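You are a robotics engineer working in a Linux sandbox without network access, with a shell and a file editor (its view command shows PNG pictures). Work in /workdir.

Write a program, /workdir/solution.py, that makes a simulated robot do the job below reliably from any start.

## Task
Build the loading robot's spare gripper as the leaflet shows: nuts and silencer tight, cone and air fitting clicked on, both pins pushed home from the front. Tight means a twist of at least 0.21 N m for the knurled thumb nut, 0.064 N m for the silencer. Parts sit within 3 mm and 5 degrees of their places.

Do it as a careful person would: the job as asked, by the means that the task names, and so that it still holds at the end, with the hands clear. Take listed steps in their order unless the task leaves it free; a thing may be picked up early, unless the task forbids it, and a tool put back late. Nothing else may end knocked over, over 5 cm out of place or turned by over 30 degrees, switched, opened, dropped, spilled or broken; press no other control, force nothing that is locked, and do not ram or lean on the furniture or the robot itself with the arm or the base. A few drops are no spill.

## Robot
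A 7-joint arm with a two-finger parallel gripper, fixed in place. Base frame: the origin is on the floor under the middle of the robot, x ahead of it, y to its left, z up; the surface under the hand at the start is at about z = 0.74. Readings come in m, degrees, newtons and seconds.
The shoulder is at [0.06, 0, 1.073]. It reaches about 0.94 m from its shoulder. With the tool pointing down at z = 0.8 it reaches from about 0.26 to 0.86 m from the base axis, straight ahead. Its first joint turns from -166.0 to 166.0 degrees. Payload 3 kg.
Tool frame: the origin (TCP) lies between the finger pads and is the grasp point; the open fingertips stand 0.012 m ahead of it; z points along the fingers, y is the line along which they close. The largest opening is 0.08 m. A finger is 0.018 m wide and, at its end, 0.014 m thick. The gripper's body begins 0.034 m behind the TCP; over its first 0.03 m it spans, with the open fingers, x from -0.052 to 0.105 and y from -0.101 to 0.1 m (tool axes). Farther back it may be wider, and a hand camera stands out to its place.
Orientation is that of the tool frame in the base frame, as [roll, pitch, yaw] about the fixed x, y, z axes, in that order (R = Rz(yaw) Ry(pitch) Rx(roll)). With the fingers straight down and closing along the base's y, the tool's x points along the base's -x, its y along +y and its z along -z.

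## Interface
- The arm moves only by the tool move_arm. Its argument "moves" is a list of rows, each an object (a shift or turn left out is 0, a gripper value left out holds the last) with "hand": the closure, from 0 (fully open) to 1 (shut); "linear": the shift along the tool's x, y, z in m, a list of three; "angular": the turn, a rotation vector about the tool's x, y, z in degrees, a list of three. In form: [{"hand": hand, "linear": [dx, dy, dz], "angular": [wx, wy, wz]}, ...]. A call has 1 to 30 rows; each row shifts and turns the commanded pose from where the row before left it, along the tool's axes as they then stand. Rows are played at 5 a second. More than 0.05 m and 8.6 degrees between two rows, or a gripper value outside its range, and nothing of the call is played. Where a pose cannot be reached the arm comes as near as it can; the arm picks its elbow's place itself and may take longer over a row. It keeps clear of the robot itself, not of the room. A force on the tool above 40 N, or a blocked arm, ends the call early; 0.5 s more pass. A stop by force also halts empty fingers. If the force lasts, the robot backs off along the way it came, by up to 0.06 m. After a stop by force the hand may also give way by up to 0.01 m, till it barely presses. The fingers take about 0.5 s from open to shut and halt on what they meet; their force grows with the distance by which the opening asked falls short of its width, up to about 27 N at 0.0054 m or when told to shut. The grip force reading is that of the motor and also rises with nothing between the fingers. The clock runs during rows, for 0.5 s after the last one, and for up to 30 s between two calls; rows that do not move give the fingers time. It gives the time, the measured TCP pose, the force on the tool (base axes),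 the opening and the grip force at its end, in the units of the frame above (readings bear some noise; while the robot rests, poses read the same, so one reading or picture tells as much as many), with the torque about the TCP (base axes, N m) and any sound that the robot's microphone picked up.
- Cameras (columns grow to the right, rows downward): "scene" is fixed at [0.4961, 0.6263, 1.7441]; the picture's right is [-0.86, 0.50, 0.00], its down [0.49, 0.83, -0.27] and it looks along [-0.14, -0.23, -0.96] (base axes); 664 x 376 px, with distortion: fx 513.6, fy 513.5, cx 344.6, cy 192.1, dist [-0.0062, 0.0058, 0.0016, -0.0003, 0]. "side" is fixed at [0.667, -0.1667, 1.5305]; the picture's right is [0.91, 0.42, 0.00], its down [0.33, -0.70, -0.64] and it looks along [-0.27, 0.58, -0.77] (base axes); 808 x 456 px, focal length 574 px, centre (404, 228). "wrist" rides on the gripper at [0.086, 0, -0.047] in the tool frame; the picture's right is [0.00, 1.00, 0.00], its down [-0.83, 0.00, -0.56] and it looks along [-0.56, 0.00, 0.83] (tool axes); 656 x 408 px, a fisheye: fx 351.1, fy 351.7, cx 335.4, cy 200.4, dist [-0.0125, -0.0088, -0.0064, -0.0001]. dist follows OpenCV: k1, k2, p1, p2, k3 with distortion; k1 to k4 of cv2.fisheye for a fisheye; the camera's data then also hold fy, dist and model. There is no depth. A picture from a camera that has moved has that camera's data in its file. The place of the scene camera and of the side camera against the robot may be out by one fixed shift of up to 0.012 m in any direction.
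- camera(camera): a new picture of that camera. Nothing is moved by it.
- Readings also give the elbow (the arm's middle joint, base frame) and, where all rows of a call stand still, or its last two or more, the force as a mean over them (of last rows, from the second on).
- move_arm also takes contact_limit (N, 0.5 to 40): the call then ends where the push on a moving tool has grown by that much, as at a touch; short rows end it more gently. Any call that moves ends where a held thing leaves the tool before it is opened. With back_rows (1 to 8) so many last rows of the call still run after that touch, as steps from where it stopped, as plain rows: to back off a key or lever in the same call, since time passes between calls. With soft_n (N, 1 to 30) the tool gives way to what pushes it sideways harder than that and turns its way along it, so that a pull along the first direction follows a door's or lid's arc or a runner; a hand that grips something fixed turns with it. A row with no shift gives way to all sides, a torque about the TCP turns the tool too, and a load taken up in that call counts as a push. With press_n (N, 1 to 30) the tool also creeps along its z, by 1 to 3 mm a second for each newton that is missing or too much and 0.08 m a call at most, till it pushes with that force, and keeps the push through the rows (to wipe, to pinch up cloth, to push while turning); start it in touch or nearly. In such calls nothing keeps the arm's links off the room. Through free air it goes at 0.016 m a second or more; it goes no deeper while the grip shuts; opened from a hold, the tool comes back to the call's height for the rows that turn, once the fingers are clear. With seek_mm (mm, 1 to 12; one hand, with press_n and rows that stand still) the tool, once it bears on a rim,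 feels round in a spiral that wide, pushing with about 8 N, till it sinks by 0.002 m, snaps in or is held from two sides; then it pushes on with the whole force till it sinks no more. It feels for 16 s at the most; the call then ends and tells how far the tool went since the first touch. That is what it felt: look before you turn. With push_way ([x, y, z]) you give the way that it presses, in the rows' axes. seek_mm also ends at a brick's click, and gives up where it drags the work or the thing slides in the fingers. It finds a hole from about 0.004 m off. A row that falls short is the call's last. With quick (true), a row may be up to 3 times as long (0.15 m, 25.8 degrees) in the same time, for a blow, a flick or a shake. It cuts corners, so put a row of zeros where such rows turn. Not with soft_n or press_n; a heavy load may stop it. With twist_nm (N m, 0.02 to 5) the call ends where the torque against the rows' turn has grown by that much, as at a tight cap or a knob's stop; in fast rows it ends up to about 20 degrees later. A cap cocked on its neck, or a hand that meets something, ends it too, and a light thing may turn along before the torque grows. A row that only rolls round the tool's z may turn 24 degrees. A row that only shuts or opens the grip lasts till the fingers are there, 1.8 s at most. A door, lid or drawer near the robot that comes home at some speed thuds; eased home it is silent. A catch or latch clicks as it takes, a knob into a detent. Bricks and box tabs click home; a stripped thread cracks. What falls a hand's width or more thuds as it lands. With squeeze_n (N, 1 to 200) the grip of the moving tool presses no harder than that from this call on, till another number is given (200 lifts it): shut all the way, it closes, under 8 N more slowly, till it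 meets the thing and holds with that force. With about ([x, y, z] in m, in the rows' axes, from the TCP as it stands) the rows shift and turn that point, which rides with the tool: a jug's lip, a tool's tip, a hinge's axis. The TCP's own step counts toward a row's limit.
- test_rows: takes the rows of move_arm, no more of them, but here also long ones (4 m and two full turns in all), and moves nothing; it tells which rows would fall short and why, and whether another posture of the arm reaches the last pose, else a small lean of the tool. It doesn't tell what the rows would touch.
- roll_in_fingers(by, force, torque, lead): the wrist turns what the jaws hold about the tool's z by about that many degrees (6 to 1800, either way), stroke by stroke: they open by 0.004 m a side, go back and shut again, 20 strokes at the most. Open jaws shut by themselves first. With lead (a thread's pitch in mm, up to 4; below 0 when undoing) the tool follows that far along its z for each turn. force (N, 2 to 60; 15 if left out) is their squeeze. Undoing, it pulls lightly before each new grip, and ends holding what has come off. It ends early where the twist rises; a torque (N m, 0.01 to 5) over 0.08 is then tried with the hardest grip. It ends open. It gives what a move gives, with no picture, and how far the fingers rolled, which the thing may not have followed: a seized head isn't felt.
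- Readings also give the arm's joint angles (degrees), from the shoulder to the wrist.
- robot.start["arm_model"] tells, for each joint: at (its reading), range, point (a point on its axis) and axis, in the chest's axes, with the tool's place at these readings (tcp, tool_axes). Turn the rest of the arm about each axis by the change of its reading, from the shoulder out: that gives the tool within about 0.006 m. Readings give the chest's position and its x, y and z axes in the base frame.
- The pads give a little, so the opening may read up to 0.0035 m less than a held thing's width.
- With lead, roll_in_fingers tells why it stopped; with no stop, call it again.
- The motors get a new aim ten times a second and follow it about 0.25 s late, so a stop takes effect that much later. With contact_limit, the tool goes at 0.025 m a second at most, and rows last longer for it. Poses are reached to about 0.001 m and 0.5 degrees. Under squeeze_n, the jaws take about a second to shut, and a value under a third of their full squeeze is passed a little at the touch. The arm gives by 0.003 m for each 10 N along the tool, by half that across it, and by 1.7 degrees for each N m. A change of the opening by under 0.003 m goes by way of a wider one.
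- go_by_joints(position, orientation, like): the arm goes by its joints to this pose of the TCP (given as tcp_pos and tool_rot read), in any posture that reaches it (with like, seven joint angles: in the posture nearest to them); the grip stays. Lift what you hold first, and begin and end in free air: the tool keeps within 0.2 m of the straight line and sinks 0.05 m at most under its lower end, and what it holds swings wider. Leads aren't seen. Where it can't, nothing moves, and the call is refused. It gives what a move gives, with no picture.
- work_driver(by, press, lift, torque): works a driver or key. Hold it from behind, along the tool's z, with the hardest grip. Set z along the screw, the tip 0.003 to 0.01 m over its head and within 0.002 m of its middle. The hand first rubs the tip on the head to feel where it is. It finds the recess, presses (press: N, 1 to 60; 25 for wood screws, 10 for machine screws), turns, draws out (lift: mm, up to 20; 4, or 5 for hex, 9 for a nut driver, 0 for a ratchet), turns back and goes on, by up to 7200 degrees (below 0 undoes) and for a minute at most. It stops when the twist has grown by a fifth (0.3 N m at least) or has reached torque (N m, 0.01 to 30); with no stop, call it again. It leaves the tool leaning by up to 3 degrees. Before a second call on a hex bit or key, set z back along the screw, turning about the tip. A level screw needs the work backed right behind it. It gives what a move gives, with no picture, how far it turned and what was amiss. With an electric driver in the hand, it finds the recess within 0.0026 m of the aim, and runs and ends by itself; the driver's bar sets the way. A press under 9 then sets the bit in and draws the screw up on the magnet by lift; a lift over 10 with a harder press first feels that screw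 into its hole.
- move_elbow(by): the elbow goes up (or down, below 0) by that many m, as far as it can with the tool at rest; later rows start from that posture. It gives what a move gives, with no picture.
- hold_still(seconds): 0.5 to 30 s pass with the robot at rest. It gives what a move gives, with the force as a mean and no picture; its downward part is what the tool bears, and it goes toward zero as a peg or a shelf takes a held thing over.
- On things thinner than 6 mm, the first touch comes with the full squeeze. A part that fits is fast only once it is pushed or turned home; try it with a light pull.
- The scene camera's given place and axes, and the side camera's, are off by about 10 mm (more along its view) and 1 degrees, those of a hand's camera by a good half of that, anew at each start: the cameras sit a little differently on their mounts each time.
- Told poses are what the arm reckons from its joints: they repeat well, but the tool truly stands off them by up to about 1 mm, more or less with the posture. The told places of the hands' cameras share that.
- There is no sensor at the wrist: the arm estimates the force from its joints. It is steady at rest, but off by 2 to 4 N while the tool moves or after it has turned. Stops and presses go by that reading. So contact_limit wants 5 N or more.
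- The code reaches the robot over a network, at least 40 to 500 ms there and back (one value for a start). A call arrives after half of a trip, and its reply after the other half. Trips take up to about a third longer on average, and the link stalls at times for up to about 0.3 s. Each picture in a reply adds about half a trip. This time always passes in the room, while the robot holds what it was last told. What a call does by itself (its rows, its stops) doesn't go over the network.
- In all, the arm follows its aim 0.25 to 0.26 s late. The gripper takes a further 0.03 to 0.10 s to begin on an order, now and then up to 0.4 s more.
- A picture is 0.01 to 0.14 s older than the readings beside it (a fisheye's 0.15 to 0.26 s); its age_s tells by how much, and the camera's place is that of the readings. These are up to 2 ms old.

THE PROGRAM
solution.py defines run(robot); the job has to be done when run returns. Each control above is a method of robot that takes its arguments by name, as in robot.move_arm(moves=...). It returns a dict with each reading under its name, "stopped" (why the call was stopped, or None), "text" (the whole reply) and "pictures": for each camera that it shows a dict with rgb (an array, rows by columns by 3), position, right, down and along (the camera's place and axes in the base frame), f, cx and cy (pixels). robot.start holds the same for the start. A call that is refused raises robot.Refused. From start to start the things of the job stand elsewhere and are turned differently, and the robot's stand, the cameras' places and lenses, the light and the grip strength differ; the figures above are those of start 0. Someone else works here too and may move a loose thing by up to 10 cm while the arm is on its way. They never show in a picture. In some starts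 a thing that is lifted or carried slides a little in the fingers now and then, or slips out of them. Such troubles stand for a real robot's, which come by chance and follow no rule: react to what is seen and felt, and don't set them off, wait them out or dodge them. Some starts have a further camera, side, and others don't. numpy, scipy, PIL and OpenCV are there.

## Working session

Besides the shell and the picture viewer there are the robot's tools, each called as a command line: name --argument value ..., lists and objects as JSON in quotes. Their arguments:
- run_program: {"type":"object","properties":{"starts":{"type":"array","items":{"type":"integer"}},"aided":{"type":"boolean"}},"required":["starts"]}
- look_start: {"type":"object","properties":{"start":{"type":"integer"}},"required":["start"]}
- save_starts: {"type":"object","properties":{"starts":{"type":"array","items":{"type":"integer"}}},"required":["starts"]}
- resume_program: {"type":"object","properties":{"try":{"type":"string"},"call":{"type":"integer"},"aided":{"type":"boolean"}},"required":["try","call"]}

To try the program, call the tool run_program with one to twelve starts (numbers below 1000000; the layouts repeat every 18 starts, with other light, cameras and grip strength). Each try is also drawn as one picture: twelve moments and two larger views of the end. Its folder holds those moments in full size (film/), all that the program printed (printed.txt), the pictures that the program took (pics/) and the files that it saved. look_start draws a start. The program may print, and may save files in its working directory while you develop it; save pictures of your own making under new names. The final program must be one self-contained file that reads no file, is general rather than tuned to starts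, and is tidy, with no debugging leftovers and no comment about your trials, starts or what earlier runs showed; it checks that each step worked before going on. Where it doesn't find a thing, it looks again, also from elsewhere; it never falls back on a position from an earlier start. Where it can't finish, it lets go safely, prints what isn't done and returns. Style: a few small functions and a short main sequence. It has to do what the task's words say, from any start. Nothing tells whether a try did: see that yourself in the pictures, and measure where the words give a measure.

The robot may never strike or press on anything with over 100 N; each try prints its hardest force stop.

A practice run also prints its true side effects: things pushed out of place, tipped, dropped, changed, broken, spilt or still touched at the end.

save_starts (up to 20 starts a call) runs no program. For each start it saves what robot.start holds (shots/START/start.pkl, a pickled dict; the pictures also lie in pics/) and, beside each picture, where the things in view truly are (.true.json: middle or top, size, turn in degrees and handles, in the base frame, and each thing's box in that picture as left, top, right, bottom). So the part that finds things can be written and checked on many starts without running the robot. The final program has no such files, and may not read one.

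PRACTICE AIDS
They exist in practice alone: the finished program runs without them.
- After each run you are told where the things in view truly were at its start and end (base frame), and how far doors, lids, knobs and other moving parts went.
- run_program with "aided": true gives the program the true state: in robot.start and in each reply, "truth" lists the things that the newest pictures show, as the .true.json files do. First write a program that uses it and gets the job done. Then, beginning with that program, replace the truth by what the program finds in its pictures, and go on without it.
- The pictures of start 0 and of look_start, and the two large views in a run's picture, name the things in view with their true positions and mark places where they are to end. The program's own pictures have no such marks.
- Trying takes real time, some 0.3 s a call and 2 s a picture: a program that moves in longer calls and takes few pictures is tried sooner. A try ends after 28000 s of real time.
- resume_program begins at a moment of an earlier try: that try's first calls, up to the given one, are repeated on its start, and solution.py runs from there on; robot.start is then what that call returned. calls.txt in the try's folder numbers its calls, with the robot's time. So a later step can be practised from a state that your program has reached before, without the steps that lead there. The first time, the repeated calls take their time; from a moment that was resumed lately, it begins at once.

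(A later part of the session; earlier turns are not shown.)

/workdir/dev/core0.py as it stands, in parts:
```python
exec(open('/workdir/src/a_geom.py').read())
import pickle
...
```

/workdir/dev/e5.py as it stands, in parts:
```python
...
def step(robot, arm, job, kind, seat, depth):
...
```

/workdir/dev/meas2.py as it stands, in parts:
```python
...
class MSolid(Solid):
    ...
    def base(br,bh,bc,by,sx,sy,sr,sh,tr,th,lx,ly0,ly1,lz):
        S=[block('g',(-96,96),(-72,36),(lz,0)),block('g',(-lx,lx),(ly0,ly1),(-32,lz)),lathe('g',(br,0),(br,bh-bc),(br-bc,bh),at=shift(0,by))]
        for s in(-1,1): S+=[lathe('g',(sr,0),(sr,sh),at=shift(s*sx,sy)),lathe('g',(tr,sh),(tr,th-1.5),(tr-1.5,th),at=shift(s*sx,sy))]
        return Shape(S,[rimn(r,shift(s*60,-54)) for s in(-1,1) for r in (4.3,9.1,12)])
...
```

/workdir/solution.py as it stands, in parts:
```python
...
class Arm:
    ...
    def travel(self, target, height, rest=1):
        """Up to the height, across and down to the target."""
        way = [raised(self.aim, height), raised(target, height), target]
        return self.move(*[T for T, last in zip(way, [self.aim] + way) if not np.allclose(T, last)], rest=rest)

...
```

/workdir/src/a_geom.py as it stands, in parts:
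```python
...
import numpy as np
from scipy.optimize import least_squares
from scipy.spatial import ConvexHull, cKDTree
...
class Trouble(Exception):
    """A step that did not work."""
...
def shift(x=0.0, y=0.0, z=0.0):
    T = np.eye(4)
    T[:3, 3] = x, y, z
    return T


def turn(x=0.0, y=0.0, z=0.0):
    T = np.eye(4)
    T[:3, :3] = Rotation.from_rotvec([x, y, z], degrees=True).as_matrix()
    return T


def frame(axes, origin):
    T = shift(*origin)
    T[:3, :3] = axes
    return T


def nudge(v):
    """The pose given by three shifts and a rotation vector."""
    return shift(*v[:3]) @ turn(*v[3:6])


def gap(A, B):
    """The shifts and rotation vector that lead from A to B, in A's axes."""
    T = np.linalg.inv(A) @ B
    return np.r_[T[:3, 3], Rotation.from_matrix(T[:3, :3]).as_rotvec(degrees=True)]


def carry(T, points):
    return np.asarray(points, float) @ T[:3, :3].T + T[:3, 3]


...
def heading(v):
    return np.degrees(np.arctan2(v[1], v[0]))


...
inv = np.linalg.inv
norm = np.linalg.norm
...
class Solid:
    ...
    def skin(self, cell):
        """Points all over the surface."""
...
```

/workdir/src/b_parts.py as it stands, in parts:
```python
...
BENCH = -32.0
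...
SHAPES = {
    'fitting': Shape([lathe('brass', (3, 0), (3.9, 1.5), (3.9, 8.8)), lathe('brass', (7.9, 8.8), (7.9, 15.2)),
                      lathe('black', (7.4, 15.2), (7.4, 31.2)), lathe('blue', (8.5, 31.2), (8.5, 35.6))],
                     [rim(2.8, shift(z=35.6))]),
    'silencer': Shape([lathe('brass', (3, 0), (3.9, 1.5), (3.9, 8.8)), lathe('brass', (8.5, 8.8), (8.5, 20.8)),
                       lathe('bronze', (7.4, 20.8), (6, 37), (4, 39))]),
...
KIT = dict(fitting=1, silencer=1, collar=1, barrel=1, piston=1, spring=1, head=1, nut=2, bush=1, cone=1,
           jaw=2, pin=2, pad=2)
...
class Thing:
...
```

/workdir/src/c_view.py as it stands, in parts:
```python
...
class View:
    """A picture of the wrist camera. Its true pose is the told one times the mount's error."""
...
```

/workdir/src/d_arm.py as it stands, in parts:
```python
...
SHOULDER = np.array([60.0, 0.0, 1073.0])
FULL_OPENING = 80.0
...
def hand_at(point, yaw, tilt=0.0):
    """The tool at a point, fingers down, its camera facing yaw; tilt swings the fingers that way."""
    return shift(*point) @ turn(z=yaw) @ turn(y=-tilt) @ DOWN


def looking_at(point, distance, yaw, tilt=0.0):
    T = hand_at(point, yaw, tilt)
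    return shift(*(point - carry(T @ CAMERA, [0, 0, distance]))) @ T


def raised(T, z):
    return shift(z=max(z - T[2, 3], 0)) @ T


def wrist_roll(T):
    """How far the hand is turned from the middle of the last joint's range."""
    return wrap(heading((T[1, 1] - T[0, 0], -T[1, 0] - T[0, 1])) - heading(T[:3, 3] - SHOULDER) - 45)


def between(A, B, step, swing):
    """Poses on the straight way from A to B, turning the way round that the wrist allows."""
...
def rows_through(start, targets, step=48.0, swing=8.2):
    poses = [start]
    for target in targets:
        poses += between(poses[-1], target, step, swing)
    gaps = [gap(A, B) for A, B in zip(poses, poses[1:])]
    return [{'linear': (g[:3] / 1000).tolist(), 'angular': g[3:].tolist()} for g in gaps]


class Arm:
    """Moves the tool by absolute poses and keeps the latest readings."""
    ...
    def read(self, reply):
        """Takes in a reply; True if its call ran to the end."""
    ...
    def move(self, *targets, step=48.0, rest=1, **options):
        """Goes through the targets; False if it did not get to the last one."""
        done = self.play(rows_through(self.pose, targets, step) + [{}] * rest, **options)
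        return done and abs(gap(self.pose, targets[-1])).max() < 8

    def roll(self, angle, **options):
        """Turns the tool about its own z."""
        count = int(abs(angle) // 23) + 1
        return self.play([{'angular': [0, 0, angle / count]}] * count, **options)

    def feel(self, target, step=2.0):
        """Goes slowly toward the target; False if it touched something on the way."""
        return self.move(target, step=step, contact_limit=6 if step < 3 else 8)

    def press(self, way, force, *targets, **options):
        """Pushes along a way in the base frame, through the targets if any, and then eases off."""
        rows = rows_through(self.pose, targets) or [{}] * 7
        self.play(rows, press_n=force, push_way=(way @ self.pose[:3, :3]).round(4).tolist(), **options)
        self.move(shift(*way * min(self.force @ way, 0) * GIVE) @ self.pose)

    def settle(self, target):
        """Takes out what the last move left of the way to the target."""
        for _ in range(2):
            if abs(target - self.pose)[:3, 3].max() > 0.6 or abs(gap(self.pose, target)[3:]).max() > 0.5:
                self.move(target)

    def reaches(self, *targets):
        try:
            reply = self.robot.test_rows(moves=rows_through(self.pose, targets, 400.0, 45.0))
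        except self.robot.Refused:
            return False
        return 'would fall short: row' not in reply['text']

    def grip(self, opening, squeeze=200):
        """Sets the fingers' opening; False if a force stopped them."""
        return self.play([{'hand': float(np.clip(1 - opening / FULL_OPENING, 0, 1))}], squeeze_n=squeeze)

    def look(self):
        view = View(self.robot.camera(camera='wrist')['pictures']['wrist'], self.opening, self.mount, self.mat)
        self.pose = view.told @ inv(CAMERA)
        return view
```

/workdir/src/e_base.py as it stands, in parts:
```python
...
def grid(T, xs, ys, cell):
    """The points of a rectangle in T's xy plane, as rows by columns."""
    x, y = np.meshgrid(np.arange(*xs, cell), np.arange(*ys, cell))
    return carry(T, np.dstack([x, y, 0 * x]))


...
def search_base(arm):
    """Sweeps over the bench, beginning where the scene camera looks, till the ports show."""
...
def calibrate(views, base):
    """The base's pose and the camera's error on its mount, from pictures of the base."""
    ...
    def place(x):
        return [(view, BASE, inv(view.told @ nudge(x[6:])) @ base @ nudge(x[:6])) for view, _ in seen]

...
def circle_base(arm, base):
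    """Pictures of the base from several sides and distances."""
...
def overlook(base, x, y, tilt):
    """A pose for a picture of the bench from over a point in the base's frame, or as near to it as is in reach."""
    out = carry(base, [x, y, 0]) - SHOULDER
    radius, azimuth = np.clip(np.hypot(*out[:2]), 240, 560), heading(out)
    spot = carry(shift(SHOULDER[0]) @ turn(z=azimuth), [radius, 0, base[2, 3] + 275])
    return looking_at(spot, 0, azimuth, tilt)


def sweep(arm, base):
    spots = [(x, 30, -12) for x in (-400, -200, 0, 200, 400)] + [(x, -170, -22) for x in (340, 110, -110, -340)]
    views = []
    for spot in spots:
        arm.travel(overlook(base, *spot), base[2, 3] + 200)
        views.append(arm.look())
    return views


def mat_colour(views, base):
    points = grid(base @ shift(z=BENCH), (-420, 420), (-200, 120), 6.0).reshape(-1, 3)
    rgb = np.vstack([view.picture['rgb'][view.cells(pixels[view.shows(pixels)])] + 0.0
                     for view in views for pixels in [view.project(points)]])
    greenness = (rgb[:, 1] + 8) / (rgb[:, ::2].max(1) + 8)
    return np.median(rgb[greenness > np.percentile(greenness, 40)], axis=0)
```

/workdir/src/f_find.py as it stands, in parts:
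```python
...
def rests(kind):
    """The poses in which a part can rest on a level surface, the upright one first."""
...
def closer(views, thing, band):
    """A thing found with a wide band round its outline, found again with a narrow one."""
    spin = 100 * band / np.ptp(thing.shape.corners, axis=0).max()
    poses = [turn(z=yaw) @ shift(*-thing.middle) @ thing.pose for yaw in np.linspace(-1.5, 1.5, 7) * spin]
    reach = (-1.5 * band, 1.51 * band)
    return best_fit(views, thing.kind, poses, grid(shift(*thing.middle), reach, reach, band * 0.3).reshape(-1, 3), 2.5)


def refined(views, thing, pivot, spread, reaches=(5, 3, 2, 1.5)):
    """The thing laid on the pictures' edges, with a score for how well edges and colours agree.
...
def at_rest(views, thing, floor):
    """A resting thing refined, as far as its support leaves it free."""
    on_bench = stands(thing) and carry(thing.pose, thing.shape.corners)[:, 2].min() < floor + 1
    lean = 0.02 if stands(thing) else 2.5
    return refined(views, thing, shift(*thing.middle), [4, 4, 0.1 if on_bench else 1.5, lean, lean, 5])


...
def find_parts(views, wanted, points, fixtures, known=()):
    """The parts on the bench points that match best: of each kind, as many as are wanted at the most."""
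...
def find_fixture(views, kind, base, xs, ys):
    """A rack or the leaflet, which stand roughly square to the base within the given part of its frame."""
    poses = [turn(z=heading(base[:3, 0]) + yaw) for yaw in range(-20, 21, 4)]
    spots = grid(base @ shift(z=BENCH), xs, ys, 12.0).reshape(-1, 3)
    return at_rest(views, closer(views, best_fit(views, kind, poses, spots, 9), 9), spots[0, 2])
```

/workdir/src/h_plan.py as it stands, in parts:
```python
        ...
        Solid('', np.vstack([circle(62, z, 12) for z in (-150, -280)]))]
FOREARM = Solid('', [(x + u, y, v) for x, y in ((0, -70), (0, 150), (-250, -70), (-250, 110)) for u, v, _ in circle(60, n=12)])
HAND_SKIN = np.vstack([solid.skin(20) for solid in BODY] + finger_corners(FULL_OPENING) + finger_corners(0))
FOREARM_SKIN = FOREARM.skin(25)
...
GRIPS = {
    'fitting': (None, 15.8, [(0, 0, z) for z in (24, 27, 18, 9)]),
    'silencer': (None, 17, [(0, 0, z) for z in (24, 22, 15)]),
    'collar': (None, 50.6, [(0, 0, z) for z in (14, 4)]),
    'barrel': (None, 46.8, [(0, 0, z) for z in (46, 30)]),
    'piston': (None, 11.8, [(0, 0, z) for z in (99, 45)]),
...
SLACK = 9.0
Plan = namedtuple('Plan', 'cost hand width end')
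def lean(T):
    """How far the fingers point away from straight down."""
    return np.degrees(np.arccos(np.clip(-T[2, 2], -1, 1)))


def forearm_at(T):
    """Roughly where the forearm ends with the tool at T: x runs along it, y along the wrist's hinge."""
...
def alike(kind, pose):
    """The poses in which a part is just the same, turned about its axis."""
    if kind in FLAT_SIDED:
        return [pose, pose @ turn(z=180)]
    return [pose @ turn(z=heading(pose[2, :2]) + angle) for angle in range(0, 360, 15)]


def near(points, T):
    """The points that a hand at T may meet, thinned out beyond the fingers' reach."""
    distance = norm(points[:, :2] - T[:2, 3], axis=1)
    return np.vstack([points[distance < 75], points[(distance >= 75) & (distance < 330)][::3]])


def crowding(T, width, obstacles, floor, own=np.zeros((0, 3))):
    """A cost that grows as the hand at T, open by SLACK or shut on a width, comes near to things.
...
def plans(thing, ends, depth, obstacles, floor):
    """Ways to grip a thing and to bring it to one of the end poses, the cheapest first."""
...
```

```bash
cd /workdir; export OMP_NUM_THREADS=1; sed -i 's/circle(60, n=12)/circle(66, n=12)/' src/h_plan.py
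cat > src/i_cell.py <<'E'


# ---------------------------------------------------------------- the bench

# Where in the base's frame to look for what stands round it, and for the parts.
FIXTURES = {'stand': ((180, 350), (0, 150)), 'rack': ((140, 300), (-200, -50)), 'leaflet': ((-200, 200), (80, 340))}
WORKPLACE = (-480, 460), (-270, 330)


def relief(points, cell=5.0, margin=25.0):
    """A function that gives the height of the highest of the points within margin of a place."""
    low = points[:, :2].min(0) - 2 * margin
    heights = np.zeros(((points[:, :2].max(0) + 2 * margin - low) / cell).astype(int), np.float32)
    np.maximum.at(heights, tuple(((points[:, :2] - low) / cell).astype(int).T), points[:, 2])
    heights = cv2.dilate(heights, cv2.getStructuringElement(cv2.MORPH_ELLIPSE, (int(2 * margin / cell) + 1,) * 2))
    return lambda at: heights[tuple(np.clip(((at[:, :2] - low) / cell).astype(int), 0, np.array(heights.shape) - 1).T)]


class Cell:
    """What is known of the bench: the base and what stands round it, the loose parts and the built ones."""

    def __init__(self, arm):
        rough = search_base(arm)
        views = circle_base(arm, rough)
        for pose in overview(rough):
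            arm.travel(pose, rough[2, 3] + 200)
            views.append(arm.look())
        self.arm, (self.base, arm.mount) = arm, calibrate(views, rough)
        arm.mat = mat_colour([arm.view(view.picture, view.opening) for view in views], self.base)
        views = [arm.view(view.picture, view.opening) for view in views]
        self.floor = self.base[2, 3] + BENCH
        self.built, self.loose, self.load = [Thing('base', self.base)], [], None
        self.fixtures = [find_fixture(views[5:], kind, self.base, *where) for kind, where in FIXTURES.items()]
        self.take_stock(views, *WORKPLACE)

    def take_stock(self, views, xs, ys):
        """Looks for the missing parts in a rectangle of the base's frame."""
        known = self.built + self.loose
        wanted = Counter(KIT) - Counter(thing.kind for thing in known)
        points = grid(self.base @ shift(z=BENCH), xs, ys, 3.0)
        self.loose += find_parts(views, wanted, points, self.built[:1] + self.fixtures, known)

    def search(self, kind, point):
        """Looks for a part round the point where it was last, and then all over the bench."""
        x, y, _ = carry(inv(self.base), point)
        count = sum(thing.kind == kind for thing in self.loose)
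        around = [overlook(self.base, x + dx, min(y + dy, 30), -12) for dx, dy in ((-90, 20), (0, -130), (90, 20))]
        views = self.views_from(around)
        self.take_stock(views, (x - 150, x + 150), (y - 150, y + 150))
        if sum(thing.kind == kind for thing in self.loose) == count:
            self.take_stock(views + self.views_from(overview(self.base)), *WORKPLACE)

    def views_from(self, poses):
        return [self.go(pose) or self.arm.look() for pose in poses]

    def obstacles(self, but=None):
        things = [thing for thing in self.fixtures + self.built + self.loose if thing is not but]
        return np.vstack([carry(thing.pose, thing.shape.skin) for thing in things])

    def go(self, target):
        """Takes the hand over all that is in the way to the target, or to as near over it as is safely clear."""
        arm, height_at = self.arm, relief(self.obstacles())
        hand = HAND_SKIN if self.load is None else np.vstack([HAND_SKIN, carry(self.load.held, self.load.shape.skin[::5])])
        way, needs = [arm.pose] + between(arm.pose, target, 30.0, 8.0), []
        for T in way:
            points = np.vstack([carry(T, hand), carry(forearm_at(T), FOREARM_SKIN)])
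            needs.append(T[2, 3] + 12 + max(np.maximum(height_at(points), self.floor) - points[:, 2]))
        needs = maximum_filter1d(needs, 3)
        if self.load is None:
            needs[:-1] = np.maximum(needs[:-1], self.floor + 135)
        heights = np.minimum(np.maximum.accumulate(needs), np.maximum.accumulate(needs[::-1])[::-1])
        way = [raised(T, z) for T, z in zip(way, heights)]
        done = arm.move(way[0], *way, raised(target, max(needs[-2:]) if self.load else needs[-1]))
        self.check_load()
        if not done:
            raise Trouble('the arm did not get to where it was sent')

    def check_load(self):
        if self.load and self.arm.opening < self.load.width - 6:
            kind, self.load = self.load.kind, None
            raise Trouble(f'the {kind} slipped out of the fingers')

    def free_spots(self, thing):
        """A few places on the bench with room round them, not far from a thing."""
        spots = grid(self.base @ shift(z=BENCH), (-360, 380), (-200, 110), 15.0).reshape(-1, 3)
        room = cKDTree(self.obstacles(thing)[:, :2]).query(spots[:, :2])[0]
        merit = np.minimum(room, 85) - 0.05 * norm(spots - thing.middle, axis=1)
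        for _ in range(4):
            yield spots[merit.argmax()]
            merit[norm(spots - spots[merit.argmax()], axis=1) < 90] = -np.inf
E
cat > src/j_handle.py <<'E'


# ---------------------------------------------------------------- handling a part

class Load:
    """A part in the fingers; held is its pose in the tool's frame."""

    def __init__(self, kind, held, width):
        self.kind, self.shape, self.held, self.width = kind, SHAPES[kind], held, width

    def hand_for(self, pose):
        return pose @ inv(self.held)


def ends_of(cell, step):
    return alike(step.kind, cell.base @ step.seat @ shift(z=step.short))


def plan_for(cell, thing, ends, depth):
    """The cheapest plan that the arm can carry out, or None."""
    for plan in itertools.islice(plans(thing, ends, depth, cell.obstacles(thing), cell.floor), 6):
        last, height = plan.end @ inv(thing.pose) @ plan.hand, cell.floor + 180
        if cell.arm.reaches(raised(plan.hand, height), plan.hand, raised(plan.hand, height), raised(last, height), last):
            return plan


def moved_to(thing, spot, yaw):
    """The pose of a thing that is turned about the vertical and set down just over a spot of the bench."""
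    pose = turn(z=yaw) @ shift(*-thing.middle) @ thing.pose
    return shift(*spot + Z * (1 - carry(pose, thing.shape.corners)[:, 2].min())) @ pose


def detour(cell, thing, step):
    """A plan to set a part down where, and how, it can be taken up for its step."""
    upside_down = thing.pose[2, 2] < -0.7
    resting = Thing(thing.kind, rests(thing.kind)[1]) if upside_down else thing
    for spot in cell.free_spots(thing):
        options = []
        for pose in [moved_to(resting, spot, yaw) for yaw in range(0, 360, 30)]:
            onward = plans(Thing(thing.kind, pose), ends_of(cell, step), step.depth, cell.obstacles(thing), cell.floor)
            options += [(plan.cost, pose) for plan in itertools.islice(onward, 1)]
        for _, pose in sorted(options, key=lambda option: option[0])[:6]:
            plan = plan_for(cell, thing, [pose], 0)
            if plan:
                return plan
    raise Trouble(f'the fingers cannot get at the {thing.kind}')


def look_closely(cell, thing, hand):
    """Looks at a loose part from over where the hand is to take it and updates its pose; False if it is gone."""
    yaw = wrist_roll(hand) + heading(hand[:3, 3] - SHOULDER) + 45
    cell.go(hand_at(hand[:3, 3] + 55 * Z, yaw))
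    view = cell.arm.look()
    view.screens = [other for other in cell.loose + cell.built if other is not thing and norm(other.middle - thing.middle) < 160]
    seen = max((at_rest([view], guess, cell.floor) for guess in (thing, closer([view], thing, 6))), key=lambda t: t.score)
    thing.pose, moved = seen.pose, norm(seen.middle - thing.middle)
    return seen.score > (0.35 if moved < 2.5 else 0.55)


def locate(cell, step):
    """The loose part that is easiest to take for a step, freshly looked at."""
    last = cell.arm.pose[:3, 3]
    for _ in range(3):
        if not any(thing.kind == step.kind for thing in cell.loose):
            cell.search(step.kind, last)
        options = [(next(plans(thing, ends_of(cell, step), step.depth - step.short, cell.obstacles(thing), cell.floor),
                         Plan(np.inf, hand_at(thing.middle, heading(thing.middle - SHOULDER)), None, None)), thing)
                   for thing in cell.loose if thing.kind == step.kind]
        if options:
            plan, thing = min(options, key=lambda option: option[0].cost)
            if look_closely(cell, thing, plan.hand):
                return thing
            cell.loose.remove(thing)
            last = thing.middle
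            cell.search(step.kind, last)
    raise Trouble(f'the {step.kind} is not to be found')


def grasp(cell, thing, plan):
    """Comes down on a part and closes the fingers on it."""
    arm = cell.arm
    if abs(gap(arm.pose, plan.hand)[3:]).max() > 3 or norm((arm.pose - plan.hand)[:2, 3]) > 6:
        cell.go(shift(z=30) @ plan.hand)
    arm.grip(plan.width + SLACK)
    arm.move(raised(plan.hand, arm.pose[2, 3]), rest=0)
    if arm.feel(plan.hand, step=5):
        arm.settle(plan.hand)
    elif arm.pose[2, 3] - plan.hand[2, 3] < 4:
        arm.move(shift(z=2) @ arm.pose)
    else:
        raise Trouble(f'the fingers met something over the {thing.kind}')
    for _ in range(2):
        off = gap(arm.pose, plan.hand) * [1, 0, 1, 0, 1, 0]
        if arm.grip(0) and arm.move(arm.pose) and -4 < arm.opening - plan.width < 1.8:
            cell.loose = [other for other in cell.loose if other is not thing]
            cell.load = Load(thing.kind, nudge(off) @ inv(plan.hand) @ thing.pose, plan.width)
            return
        arm.grip(plan.width + SLACK)
        arm.move(shift(z=1.5) @ arm.pose)
    raise Trouble(f'the fingers did not close on the {thing.kind}')


def regard(cell):
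    """Looks how the load sits in the fingers now, for it may have slid."""
    arm, load = cell.arm, cell.load
    view = arm.look()
    slides = [nudge([0, 0, z, 0, pitch, 0]) for z in (0, 4, 9) for pitch in (0, -8, 8)]
    seen = [refined([view], Thing(load.kind, arm.pose @ slide @ load.held), arm.pose, [1.5, 0.2, 2, 0.3, 4, 0.3])
            for slide in slides]
    best = max(seen, key=lambda thing: thing.score + 0.05 * (thing is seen[0]))
    if best.score > 0.35:
        load.held = inv(arm.pose) @ best.pose


def bring(cell, pose):
    """Lifts the load out of where it stands and carries it to over a pose."""
    cell.arm.move(shift(z=20) @ cell.arm.pose, step=10, rest=0)
    cell.check_load()
    cell.go(cell.load.hand_for(pose))


def release(cell, way):
    """Opens the fingers and draws them off the load along a way."""
    arm, load = cell.arm, cell.load
    arm.grip(load.width + (6 if load.kind == 'nut' else SLACK))
    cell.load = None
    arm.move(shift(*way * 28) @ arm.pose, step=10, rest=0)


def set_down(cell, pose):
    arm, load = cell.arm, cell.load
    bring(cell, shift(z=20) @ pose)
    regard(cell)
    arm.move(raised(load.hand_for(pose), arm.pose[2, 3]), rest=0)
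    if not arm.feel(load.hand_for(pose), step=4):
        arm.move(shift(z=1.5) @ arm.pose)
    cell.check_load()
    cell.loose.append(Thing(load.kind, shift(z=-1) @ pose))
    release(cell, Z)


def fetch(cell, step):
    """Takes up the part for a step, by way of another place if need be. Returns the pose that it is to get to."""
    for _ in range(4):
        thing = locate(cell, step)
        plan = plan_for(cell, thing, ends_of(cell, step), step.depth - step.short)
        if plan:
            grasp(cell, thing, plan)
            return plan.end @ shift(z=-step.short)
        plan = detour(cell, thing, step)
        grasp(cell, thing, plan)
        set_down(cell, plan.end)
    raise Trouble(f'the {step.kind} cannot be turned upright')
E
cat > src/k_build.py <<'E'


# ---------------------------------------------------------------- fitting a part

def way_left(cell, seat):
    """How far the load still is from its seat."""
    cell.check_load()
    return (inv(seat) @ cell.arm.pose @ cell.load.held)[2, 3]


def push_home(cell, step, seat):
    """Pushes the load on toward its seat, feeling round where it bears on a rim; False if it stays stuck."""
    arm, load = cell.arm, cell.load
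    for _ in range(3):
        if way_left(cell, seat) > step.short - 2:
            arm.feel(shift(*seat[:3, 2] * (step.short - 3 - way_left(cell, seat))) @ arm.pose)
        if way_left(cell, seat) < step.short + (4 if step.kind in CLICKING + ('silencer',) else 1.5):
            return True
        arm.press(-seat[:3, 2], 10, seek_mm=3)
    return way_left(cell, seat) < step.short + 2


def insert(cell, step, seat):
    """Carries the load to the mouth of its place and puts it in."""
    arm, load = cell.arm, cell.load
    bring(cell, seat @ shift(z=step.depth + 10))
    for _ in range(3):
        regard(cell)
        mouth = load.hand_for(seat @ shift(z=step.depth + 4))
        arm.move(raised(mouth @ shift(z=-2), arm.pose[2, 3]), mouth, step=15)
        arm.settle(mouth)
        if push_home(cell, step, seat):
            return
        arm.move(load.hand_for(seat @ shift(z=step.depth + 10)), step=8)
        cell.check_load()
    raise Trouble(f'the {step.kind} does not go into its place')


def click(cell, seat):
    """Presses the load in till it clicks; False if it does not."""
    for force in (15, 24):
        if 'snap' not in cell.arm.sounds:
            cell.arm.press(-seat[:3, 2], force)
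    return 'snap' in cell.arm.sounds


def swing(cell, step):
    """The hand's pose on a seated screw part from which it has the most room to turn clockwise, and by how much."""
    seat, width = cell.base @ step.seat, GRIPS[step.kind][1]
    point, obstacles = carry(seat, [0, 0, THREADS[step.kind].height]), near(cell.obstacles(), seat)
    hands = [hand_at(point, heading(point - SHOULDER) + 45 + roll) for roll in range(120, -121, -10)]
    runs = itertools.groupby(hands, lambda T: crowding(T, width, obstacles, cell.floor) < 7)
    best = max((list(run) for free, run in runs if free), key=len, default=[])
    if len(best) < 4:
        raise Trouble(f'there is no room to turn the {step.kind}')
    return best[0], 10 * (len(best) - 1)


def start_thread(cell, step, angle):
    """Turns the load into its thread under a light push, and tries with a light pull whether it has caught."""
    arm = cell.arm
    axis = shift(*(arm.pose @ cell.load.held)[:3, 3])
    arm.press(-Z, 5, axis @ turn(z=-angle) @ inv(axis) @ arm.pose)
    before = arm.pose[2, 3]
    arm.move(shift(z=4) @ arm.pose, step=2, rest=2)
    caught = arm.pose[2, 3] - before < 2.2
    arm.move(shift(z=-4) @ arm.pose, step=2)
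    if not caught:
        raise Trouble(f'the thread of the {step.kind} does not catch')


def screw(cell, step):
    """Screws the load down stroke by stroke; False if it does not get tight."""
    arm, thread, (first, angle) = cell.arm, THREADS[step.kind], swing(cell, step)
    turned, stops = min(angle, wrist_roll(arm.pose) - wrist_roll(first) + angle), 0
    start_thread(cell, step, turned)
    while turned < thread.turn + 900:
        arm.grip(cell.load.width + 6)
        arm.roll(wrist_roll(arm.pose) - wrist_roll(first))
        arm.move(shift(z=step.short * max(1 - turned / thread.turn, 0)) @ first)
        arm.grip(0, thread.squeeze)
        cell.check_load()
        before = wrist_roll(arm.pose)
        stops = 0 if arm.roll(angle, twist_nm=thread.twist) else stops + 1
        turned += before - wrist_roll(arm.pose)
        if stops >= (2 if turned > thread.turn else 6):
            return True
    return False


def fasten(cell, step, seat):
    """Makes the inserted load fast in the way that it needs; False if that is still to do."""
    if step.kind in THREADS:
        return lean(cell.arm.pose) < 8 and screw(cell, step)
    if step.kind in CLICKING:
        return click(cell, seat)
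    if step.kind != 'spring':
        cell.arm.press(-seat[:3, 2], 12)
    return True


def inspect(cell, step):
    """Looks at a step's place from the front: how far the part stands off its seat, or None if it is not there."""
    seat, shape = cell.base @ step.seat, SHAPES[step.kind]
    top = carry(seat, [0, 0, shape.corners[:, 2].max() - 10])
    cell.go(looking_at(top, 140, heading(cell.base[:3, 1]), 0 if step.kind == 'spring' else 20))
    view = cell.arm.look()
    view.screens = cell.built
    seen = [refined([view], Thing(step.kind, seat @ shift(z=by)), seat, [0.7, 0.7, 2, 0.7, 0.7, 0.7], (4, 2.5, 1.5))
            for by in np.arange(0, step.depth + 3, 4.0)]
    best = max(seen, key=lambda thing: thing.score + 0.08 * (thing is seen[0]))
    return (inv(seat) @ best.pose)[2, 3] if best.score > 0.35 else None


def take_hold(cell, step, proud):
    """Grips a part that stands in its place but is not home yet. Returns its seat."""
    thing = Thing(step.kind, cell.base @ step.seat @ shift(z=proud))
    plan = plan_for(cell, thing, ends_of(cell, step), 0)
    if plan is None:
        raise Trouble(f'the fingers cannot get at the {step.kind} in its place')
    grasp(cell, thing, plan._replace(hand=shift(z=proud) @ swing(cell, step)[0]) if step.kind in THREADS else plan)
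    return cell.base @ step.seat


def put_aside(cell):
    """Sets the load, if there is one, down on the bench."""
    if cell.load:
        thing = Thing(cell.load.kind, cell.arm.pose @ cell.load.held)
        set_down(cell, moved_to(thing, next(cell.free_spots(thing)), 0))


def build(cell, step):
    """Does one step of the leaflet, over again if need be."""
    cell.arm.sounds, proud, fast = '', None, False
    for _ in range(6):
        try:
            if proud is None:
                seat, fast = fetch(cell, step), False
                if step.kind in THREADS and lean(cell.load.hand_for(seat)) < 8:
                    seat = seat @ turn(z=wrist_roll(swing(cell, step)[0]) - wrist_roll(cell.load.hand_for(seat)))
                insert(cell, step, seat)
            else:
                seat = take_hold(cell, step, proud)
                push_home(cell, step, seat)
            fast = fasten(cell, step, seat)
            release(cell, seat[:3, 2])
        except Trouble as trouble:
            print(f'Trying again: {trouble}.')
            put_aside(cell)
        proud = inspect(cell, step)
        if proud is not None and proud < 2 and (fast or step.kind not in CLICKING + tuple(THREADS)):
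            cell.built.append(Thing(step.kind, cell.base @ step.seat))
            return
    raise Trouble(f'the {step.kind} is not in its place')


def run(robot):
    arm, to_do = Arm(robot), list(STEPS)
    try:
        cell = Cell(arm)
        while to_do:
            build(cell, to_do[0])
            to_do.pop(0)
        print('The gripper is built.')
    except Trouble as trouble:
        print(f'Stopped: {trouble}. Not fitted: {", ".join(step.kind for step in to_do)}.')
    arm.move(shift(z=120) @ arm.pose)
    arm.grip(FULL_OPENING)
E
python3 - <<'E'
s=open('src/a_geom.py').read()
s=s.replace("from scipy.optimize","from scipy.ndimage import maximum_filter1d\nfrom scipy.optimize")
open('src/a_geom.py','w').write(s)
s=open('src/d_arm.py').read()
s=s.replace("""    def look(self):
        view = View(self.robot.camera(camera='wrist')['pictures']['wrist'], self.opening, self.mount, self.mat)
""","""    def view(self, picture, opening):
        return View(picture, opening, self.mount, self.mat)

    def look(self):
        view = self.view(self.robot.camera(camera='wrist')['pictures']['wrist'], self.opening)
""")
s=s.replace("""    def reaches(self""",'''    def travel(self, target, height):
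        """Up to the height, across and down to the target."""
        if not self.move(raised(self.pose, height), raised(target, height), target):
            raise Trouble('the arm did not get to where it was sent')

    def reaches(self''')
s=s.replace("""        poses += between(poses[-1], target, step, swing)
""","""        poses += between(poses[-1], target, step, swing)
""")
open('src/d_arm.py','w').write(s)
s=open('src/e_base.py').read()
a=s.index("def sweep(arm"); b=s.index("def mat_colour")
s=s[:a]+'''def overview(base):
    spots = [(x, 30, -12) for x in (-400, -200, 0, 200, 400)] + [(x, -170, -22) for x in (340, 110, -110, -340)]
    return [overlook(base, *spot) for spot in spots]


'''+s[b:]
open('src/e_base.py','w').write(s)
E
```

```text
(no output)
```

```bash
cd /workdir; export OMP_NUM_THREADS=1; df -h /workdir | tail -1; du -sh runs; ls runs/011_start9 runs/011_start9/pics | head -40; cat runs/011_start9/pics/$(ls runs/011_start9/pics | grep wrist.json | sed -n 3p); head -5 runs/011_start9/calls.txt | cut -c1-200; cat runs/011_start9/printed.txt | tail -5 | cut -c1-300
python3 - <<'E'
s=open('src/i_cell.py').read()
s=s.replace("""        done = arm.move(way[0], *way, raised(target, max(needs[-2:]) if self.load else needs[-1]))
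""","""        done = arm.move(way[0], *way)
""")
s=s.replace("""            kind, self.load = self.load.kind, None
""","""            kind, self.load, self.lost_at = self.load.kind, None, self.arm.pose[:3, 3]
""")
s=s.replace("""        self.built, self.loose, self.load = [Thing('base', self.base)], [], None
""","""        self.built, self.loose, self.load, self.lost_at = [Thing('base', self.base)], [], None, self.base[:3, 3]
""")
s=s.replace('''    def search(self, kind, point):
        """Looks for a part round the point where it was last, and then all over the bench."""
        x, y, _ = carry(inv(self.base), point)''','''    def search(self, kind):
        """Looks for a part round where it was lost, and then all over the bench."""
        x, y, _ = carry(inv(self.base), self.lost_at)''')
s=s.replace("""        return [self.go(pose) or self.arm.look() for pose in poses]
""","""        return [self.look_from(pose) for pose in poses]

    def look_from(self, pose):
        self.go(pose)
        return self.arm.look()
""")
open('src/i_cell.py','w').write(s)

s=open('src/j_handle.py').read()
s=s.replace(", rest=0)",")")
s=s.replace("""    cell.go(hand_at(hand[:3, 3] + 55 * Z, yaw))
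    view = cell.arm.look()
""","""    view = cell.look_from(hand_at(hand[:3, 3] + 55 * Z, yaw))
""")
s=s.replace("""    last = cell.arm.pose[:3, 3]
    for _ in range(3):
        if not any(thing.kind == step.kind for thing in cell.loose):
            cell.search(step.kind, last)
""","""    for _ in range(3):
        if cell.missing()[step.kind]:
            cell.search(step.kind)
""")
s=s.replace("""            last = thing.middle
            cell.search(step.kind, last)
""","""            cell.lost_at = thing.middle
""")
open('src/j_handle.py','w').write(s)
s=open('src/i_cell.py').read()
s=s.replace('''    def take_stock(self, views, xs, ys):
        """Looks for the missing parts in a rectangle of the base's frame."""
        known = self.built + self.loose
        wanted = Counter(KIT) - Counter(thing.kind for thing in known)
        points = grid(self.base @ shift(z=BENCH), xs, ys, 3.0)
        self.loose += find_parts(views, wanted, points, self.built[:1] + self.fixtures, known)
''','''    def missing(self):
        return Counter(KIT) - Counter(thing.kind for thing in self.built + self.loose)

    def take_stock(self, views, xs, ys):
        """Looks for the missing parts in a rectangle of the base's frame."""
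        points = grid(self.base @ shift(z=BENCH), xs, ys, 3.0)
        self.loose += find_parts(views, self.missing(), points, self.built[:1] + self.fixtures, self.built + self.loose)
''')
s=s.replace("""        count = sum(thing.kind == kind for thing in self.loose)
""","")
s=s.replace("""        if sum(thing.kind == kind for thing in self.loose) == count:
""","""        if self.missing()[kind]:
""")
open('src/i_cell.py','w').write(s)

s=open('src/k_build.py').read()
a=s.index("def push_home"); b=s.index("def click")
s=s[:a]+'''def push_home(cell, step, seat):
    """Pushes the load on toward its seat, feeling round where it bears on a rim; False if it stays stuck."""
    arm, enough = cell.arm, 6 if step.kind in CLICKING + ('silencer',) else step.short + 1.5
    for _ in range(3):
        if way_left(cell, seat) > step.short - 2:
            arm.feel(shift(*seat[:3, 2] * (step.short - 3 - way_left(cell, seat))) @ arm.pose)
        if way_left(cell, seat) < enough:
            return True
        arm.press(-seat[:3, 2], 10, seek_mm=3)
    return way_left(cell, seat) < enough + 1


def insert(cell, step, seat):
    """Carries the load to the mouth of its place and puts it in."""
    arm, load, mouth = cell.arm, cell.load, seat @ shift(z=step.depth + 8)
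    bring(cell, mouth)
    for _ in range(3):
        regard(cell)
        arm.move(raised(load.hand_for(mouth), arm.pose[2, 3]), load.hand_for(mouth), step=15)
        arm.settle(load.hand_for(mouth))
        if push_home(cell, step, seat):
            return
        arm.move(shift(*seat[:3, 2] * (step.depth + 8 - way_left(cell, seat))) @ arm.pose, step=8)
    raise Trouble(f'the {step.kind} does not go into its place')


'''+s[b:]
a=s.index("def start_thread"); b=s.index("def screw")
s=s[:a]+'''def start_thread(cell, step, angle):
    """Turns the load into its thread under a light push, and tries with a light pull whether it has caught."""
    arm = cell.arm
    for _ in range(3):
        start, axis = arm.pose, shift(*(arm.pose @ cell.load.held)[:3, 3])
        arm.press(-Z, 5, axis @ turn(z=-angle) @ inv(axis) @ start)
        before = arm.pose[2, 3]
        arm.move(shift(z=4) @ arm.pose, step=2, rest=2)
        if arm.pose[2, 3] - before < 2.2:
            arm.move(shift(z=-4) @ arm.pose, step=2)
            return
        arm.move(shift(z=4) @ start)
        cell.check_load()
        arm.press(-Z, 10, seek_mm=3)
    arm.move(shift(z=step.depth + 5) @ arm.pose, step=8)
    raise Trouble(f'the thread of the {step.kind} does not catch')


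'''+s[b:]
s=s.replace("""    cell.go(looking_at(top, 140, heading(cell.base[:3, 1]), 0 if step.kind == 'spring' else 20))
    view = cell.arm.look()
""","""    view = cell.look_from(looking_at(top, 140, heading(cell.base[:3, 1]), 0 if step.kind == 'spring' else 20))
""")
a=s.index("def put_aside"); b=s.index("def run")
s=s[:a]+'''def let_go(cell, step):
    """Leaves the load, if there is one, in its place if it has got there, and else on the bench."""
    cell.check_load()
    if cell.load:
        seat, thing = cell.base @ step.seat, Thing(step.kind, cell.arm.pose @ cell.load.held)
        *aside, left = (inv(seat) @ thing.pose)[:3, 3]
        if norm(aside) < 10 and left < step.depth:
            release(cell, seat[:3, 2])
        else:
            set_down(cell, moved_to(thing, next(cell.free_spots(thing)), 0))


def put_in(cell, step):
    """Fetches the part for a step and inserts it. Returns its seat."""
    seat = fetch(cell, step)
    if step.kind in THREADS and lean(cell.load.hand_for(seat)) < 8:
        seat = seat @ turn(z=wrist_roll(swing(cell, step)[0]) - wrist_roll(cell.load.hand_for(seat)))
    insert(cell, step, seat)
    return seat


def build(cell, step):
    """Does one step of the leaflet, over again till it is seen to have worked."""
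    cell.arm.sounds, fast = '', step.kind not in CLICKING + tuple(THREADS)
    for attempt in range(8):
        try:
            let_go(cell, step)
            proud = inspect(cell, step) if attempt else None
            if fast and proud is not None and proud < 2:
                cell.built.append(Thing(step.kind, cell.base @ step.seat))
                return
            fast = fasten(cell, step, put_in(cell, step) if proud is None else take_hold(cell, step, proud))
        except Trouble as trouble:
            print(f'Trying again: {trouble}.')
    let_go(cell, step)
    raise Trouble(f'the {step.kind} is not in its place')


'''+s[b:]
s=s.replace("""    grasp(cell, thing, plan._replace(hand=shift(z=proud) @ swing(cell, step)[0]) if step.kind in THREADS else plan)
    return cell.base @ step.seat
""","""    if step.kind in THREADS:
        plan = plan._replace(hand=shift(z=proud) @ swing(cell, step)[0])
    grasp(cell, thing, plan)
    push_home(cell, step, cell.base @ step.seat)
    return cell.base @ step.seat
""")
s=s.replace('"""Grips a part that stands in its place but is not home yet. Returns its seat."""','"""Grips a part that stands in its place but is not home yet, and pushes it on. Returns its seat."""')
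open('src/k_build.py','w').write(s)
E
```

```text
/dev/vda        252G  2.4G   79G   3% /
920M	runs
runs/011_start9:
cal.pkl
cal2.pkl
calls.txt
film
film.png
log.txt
pics
printed.txt
solution.py
v000.pkl
v001.pkl
v002.pkl
v003.pkl
v004.pkl
v005.pkl
v006.pkl
v007.pkl
v008.pkl
v009.pkl
v010.pkl
v011.pkl
v012.pkl
v013.pkl
v014.pkl

runs/011_start9/pics:
000_scene.json
000_scene.png
000_side.json
000_side.png
000_wrist.json
000_wrist.png
002_wrist.json
002_wrist.png
005_wrist.json
005_wrist.png
007_wrist.json
007_wrist.png
009_wrist.json
{"position": [0.2795, 0.4413, 0.9742], "right": [0.4639, 0.8859, -0.0009], "down": [0.8069, -0.4222, 0.4133], "along": [0.3657, -0.1924, -0.9106], "f": 351.1, "cx": 335.4, "cy": 200.4, "fy": 351.7, "dist": [-0.0125, -0.0088, -0.0064, -0.0001], "model": "fisheye", "age_s": 0.177}1 2.5 s move_arm
2 2.5 s camera
3 5.5 s move_arm
4 5.5 s camera
5 7.7 s move_arm
5 views [ 3.7822e+02  4.2128e+02  7.7197e+02  2.0000e-02 -1.0000e-02 -4.4700e+01] [  1.51  -0.98 -16.93   0.56   0.11   0.26]
all [ 3.7834e+02  4.2119e+02  7.7196e+02  2.0000e-02  1.0000e-02 -4.5030e+01] [  2.67  -0.8  -17.01   0.6   -0.17   0.54]
real 79.83114266395569 00:05:06
```

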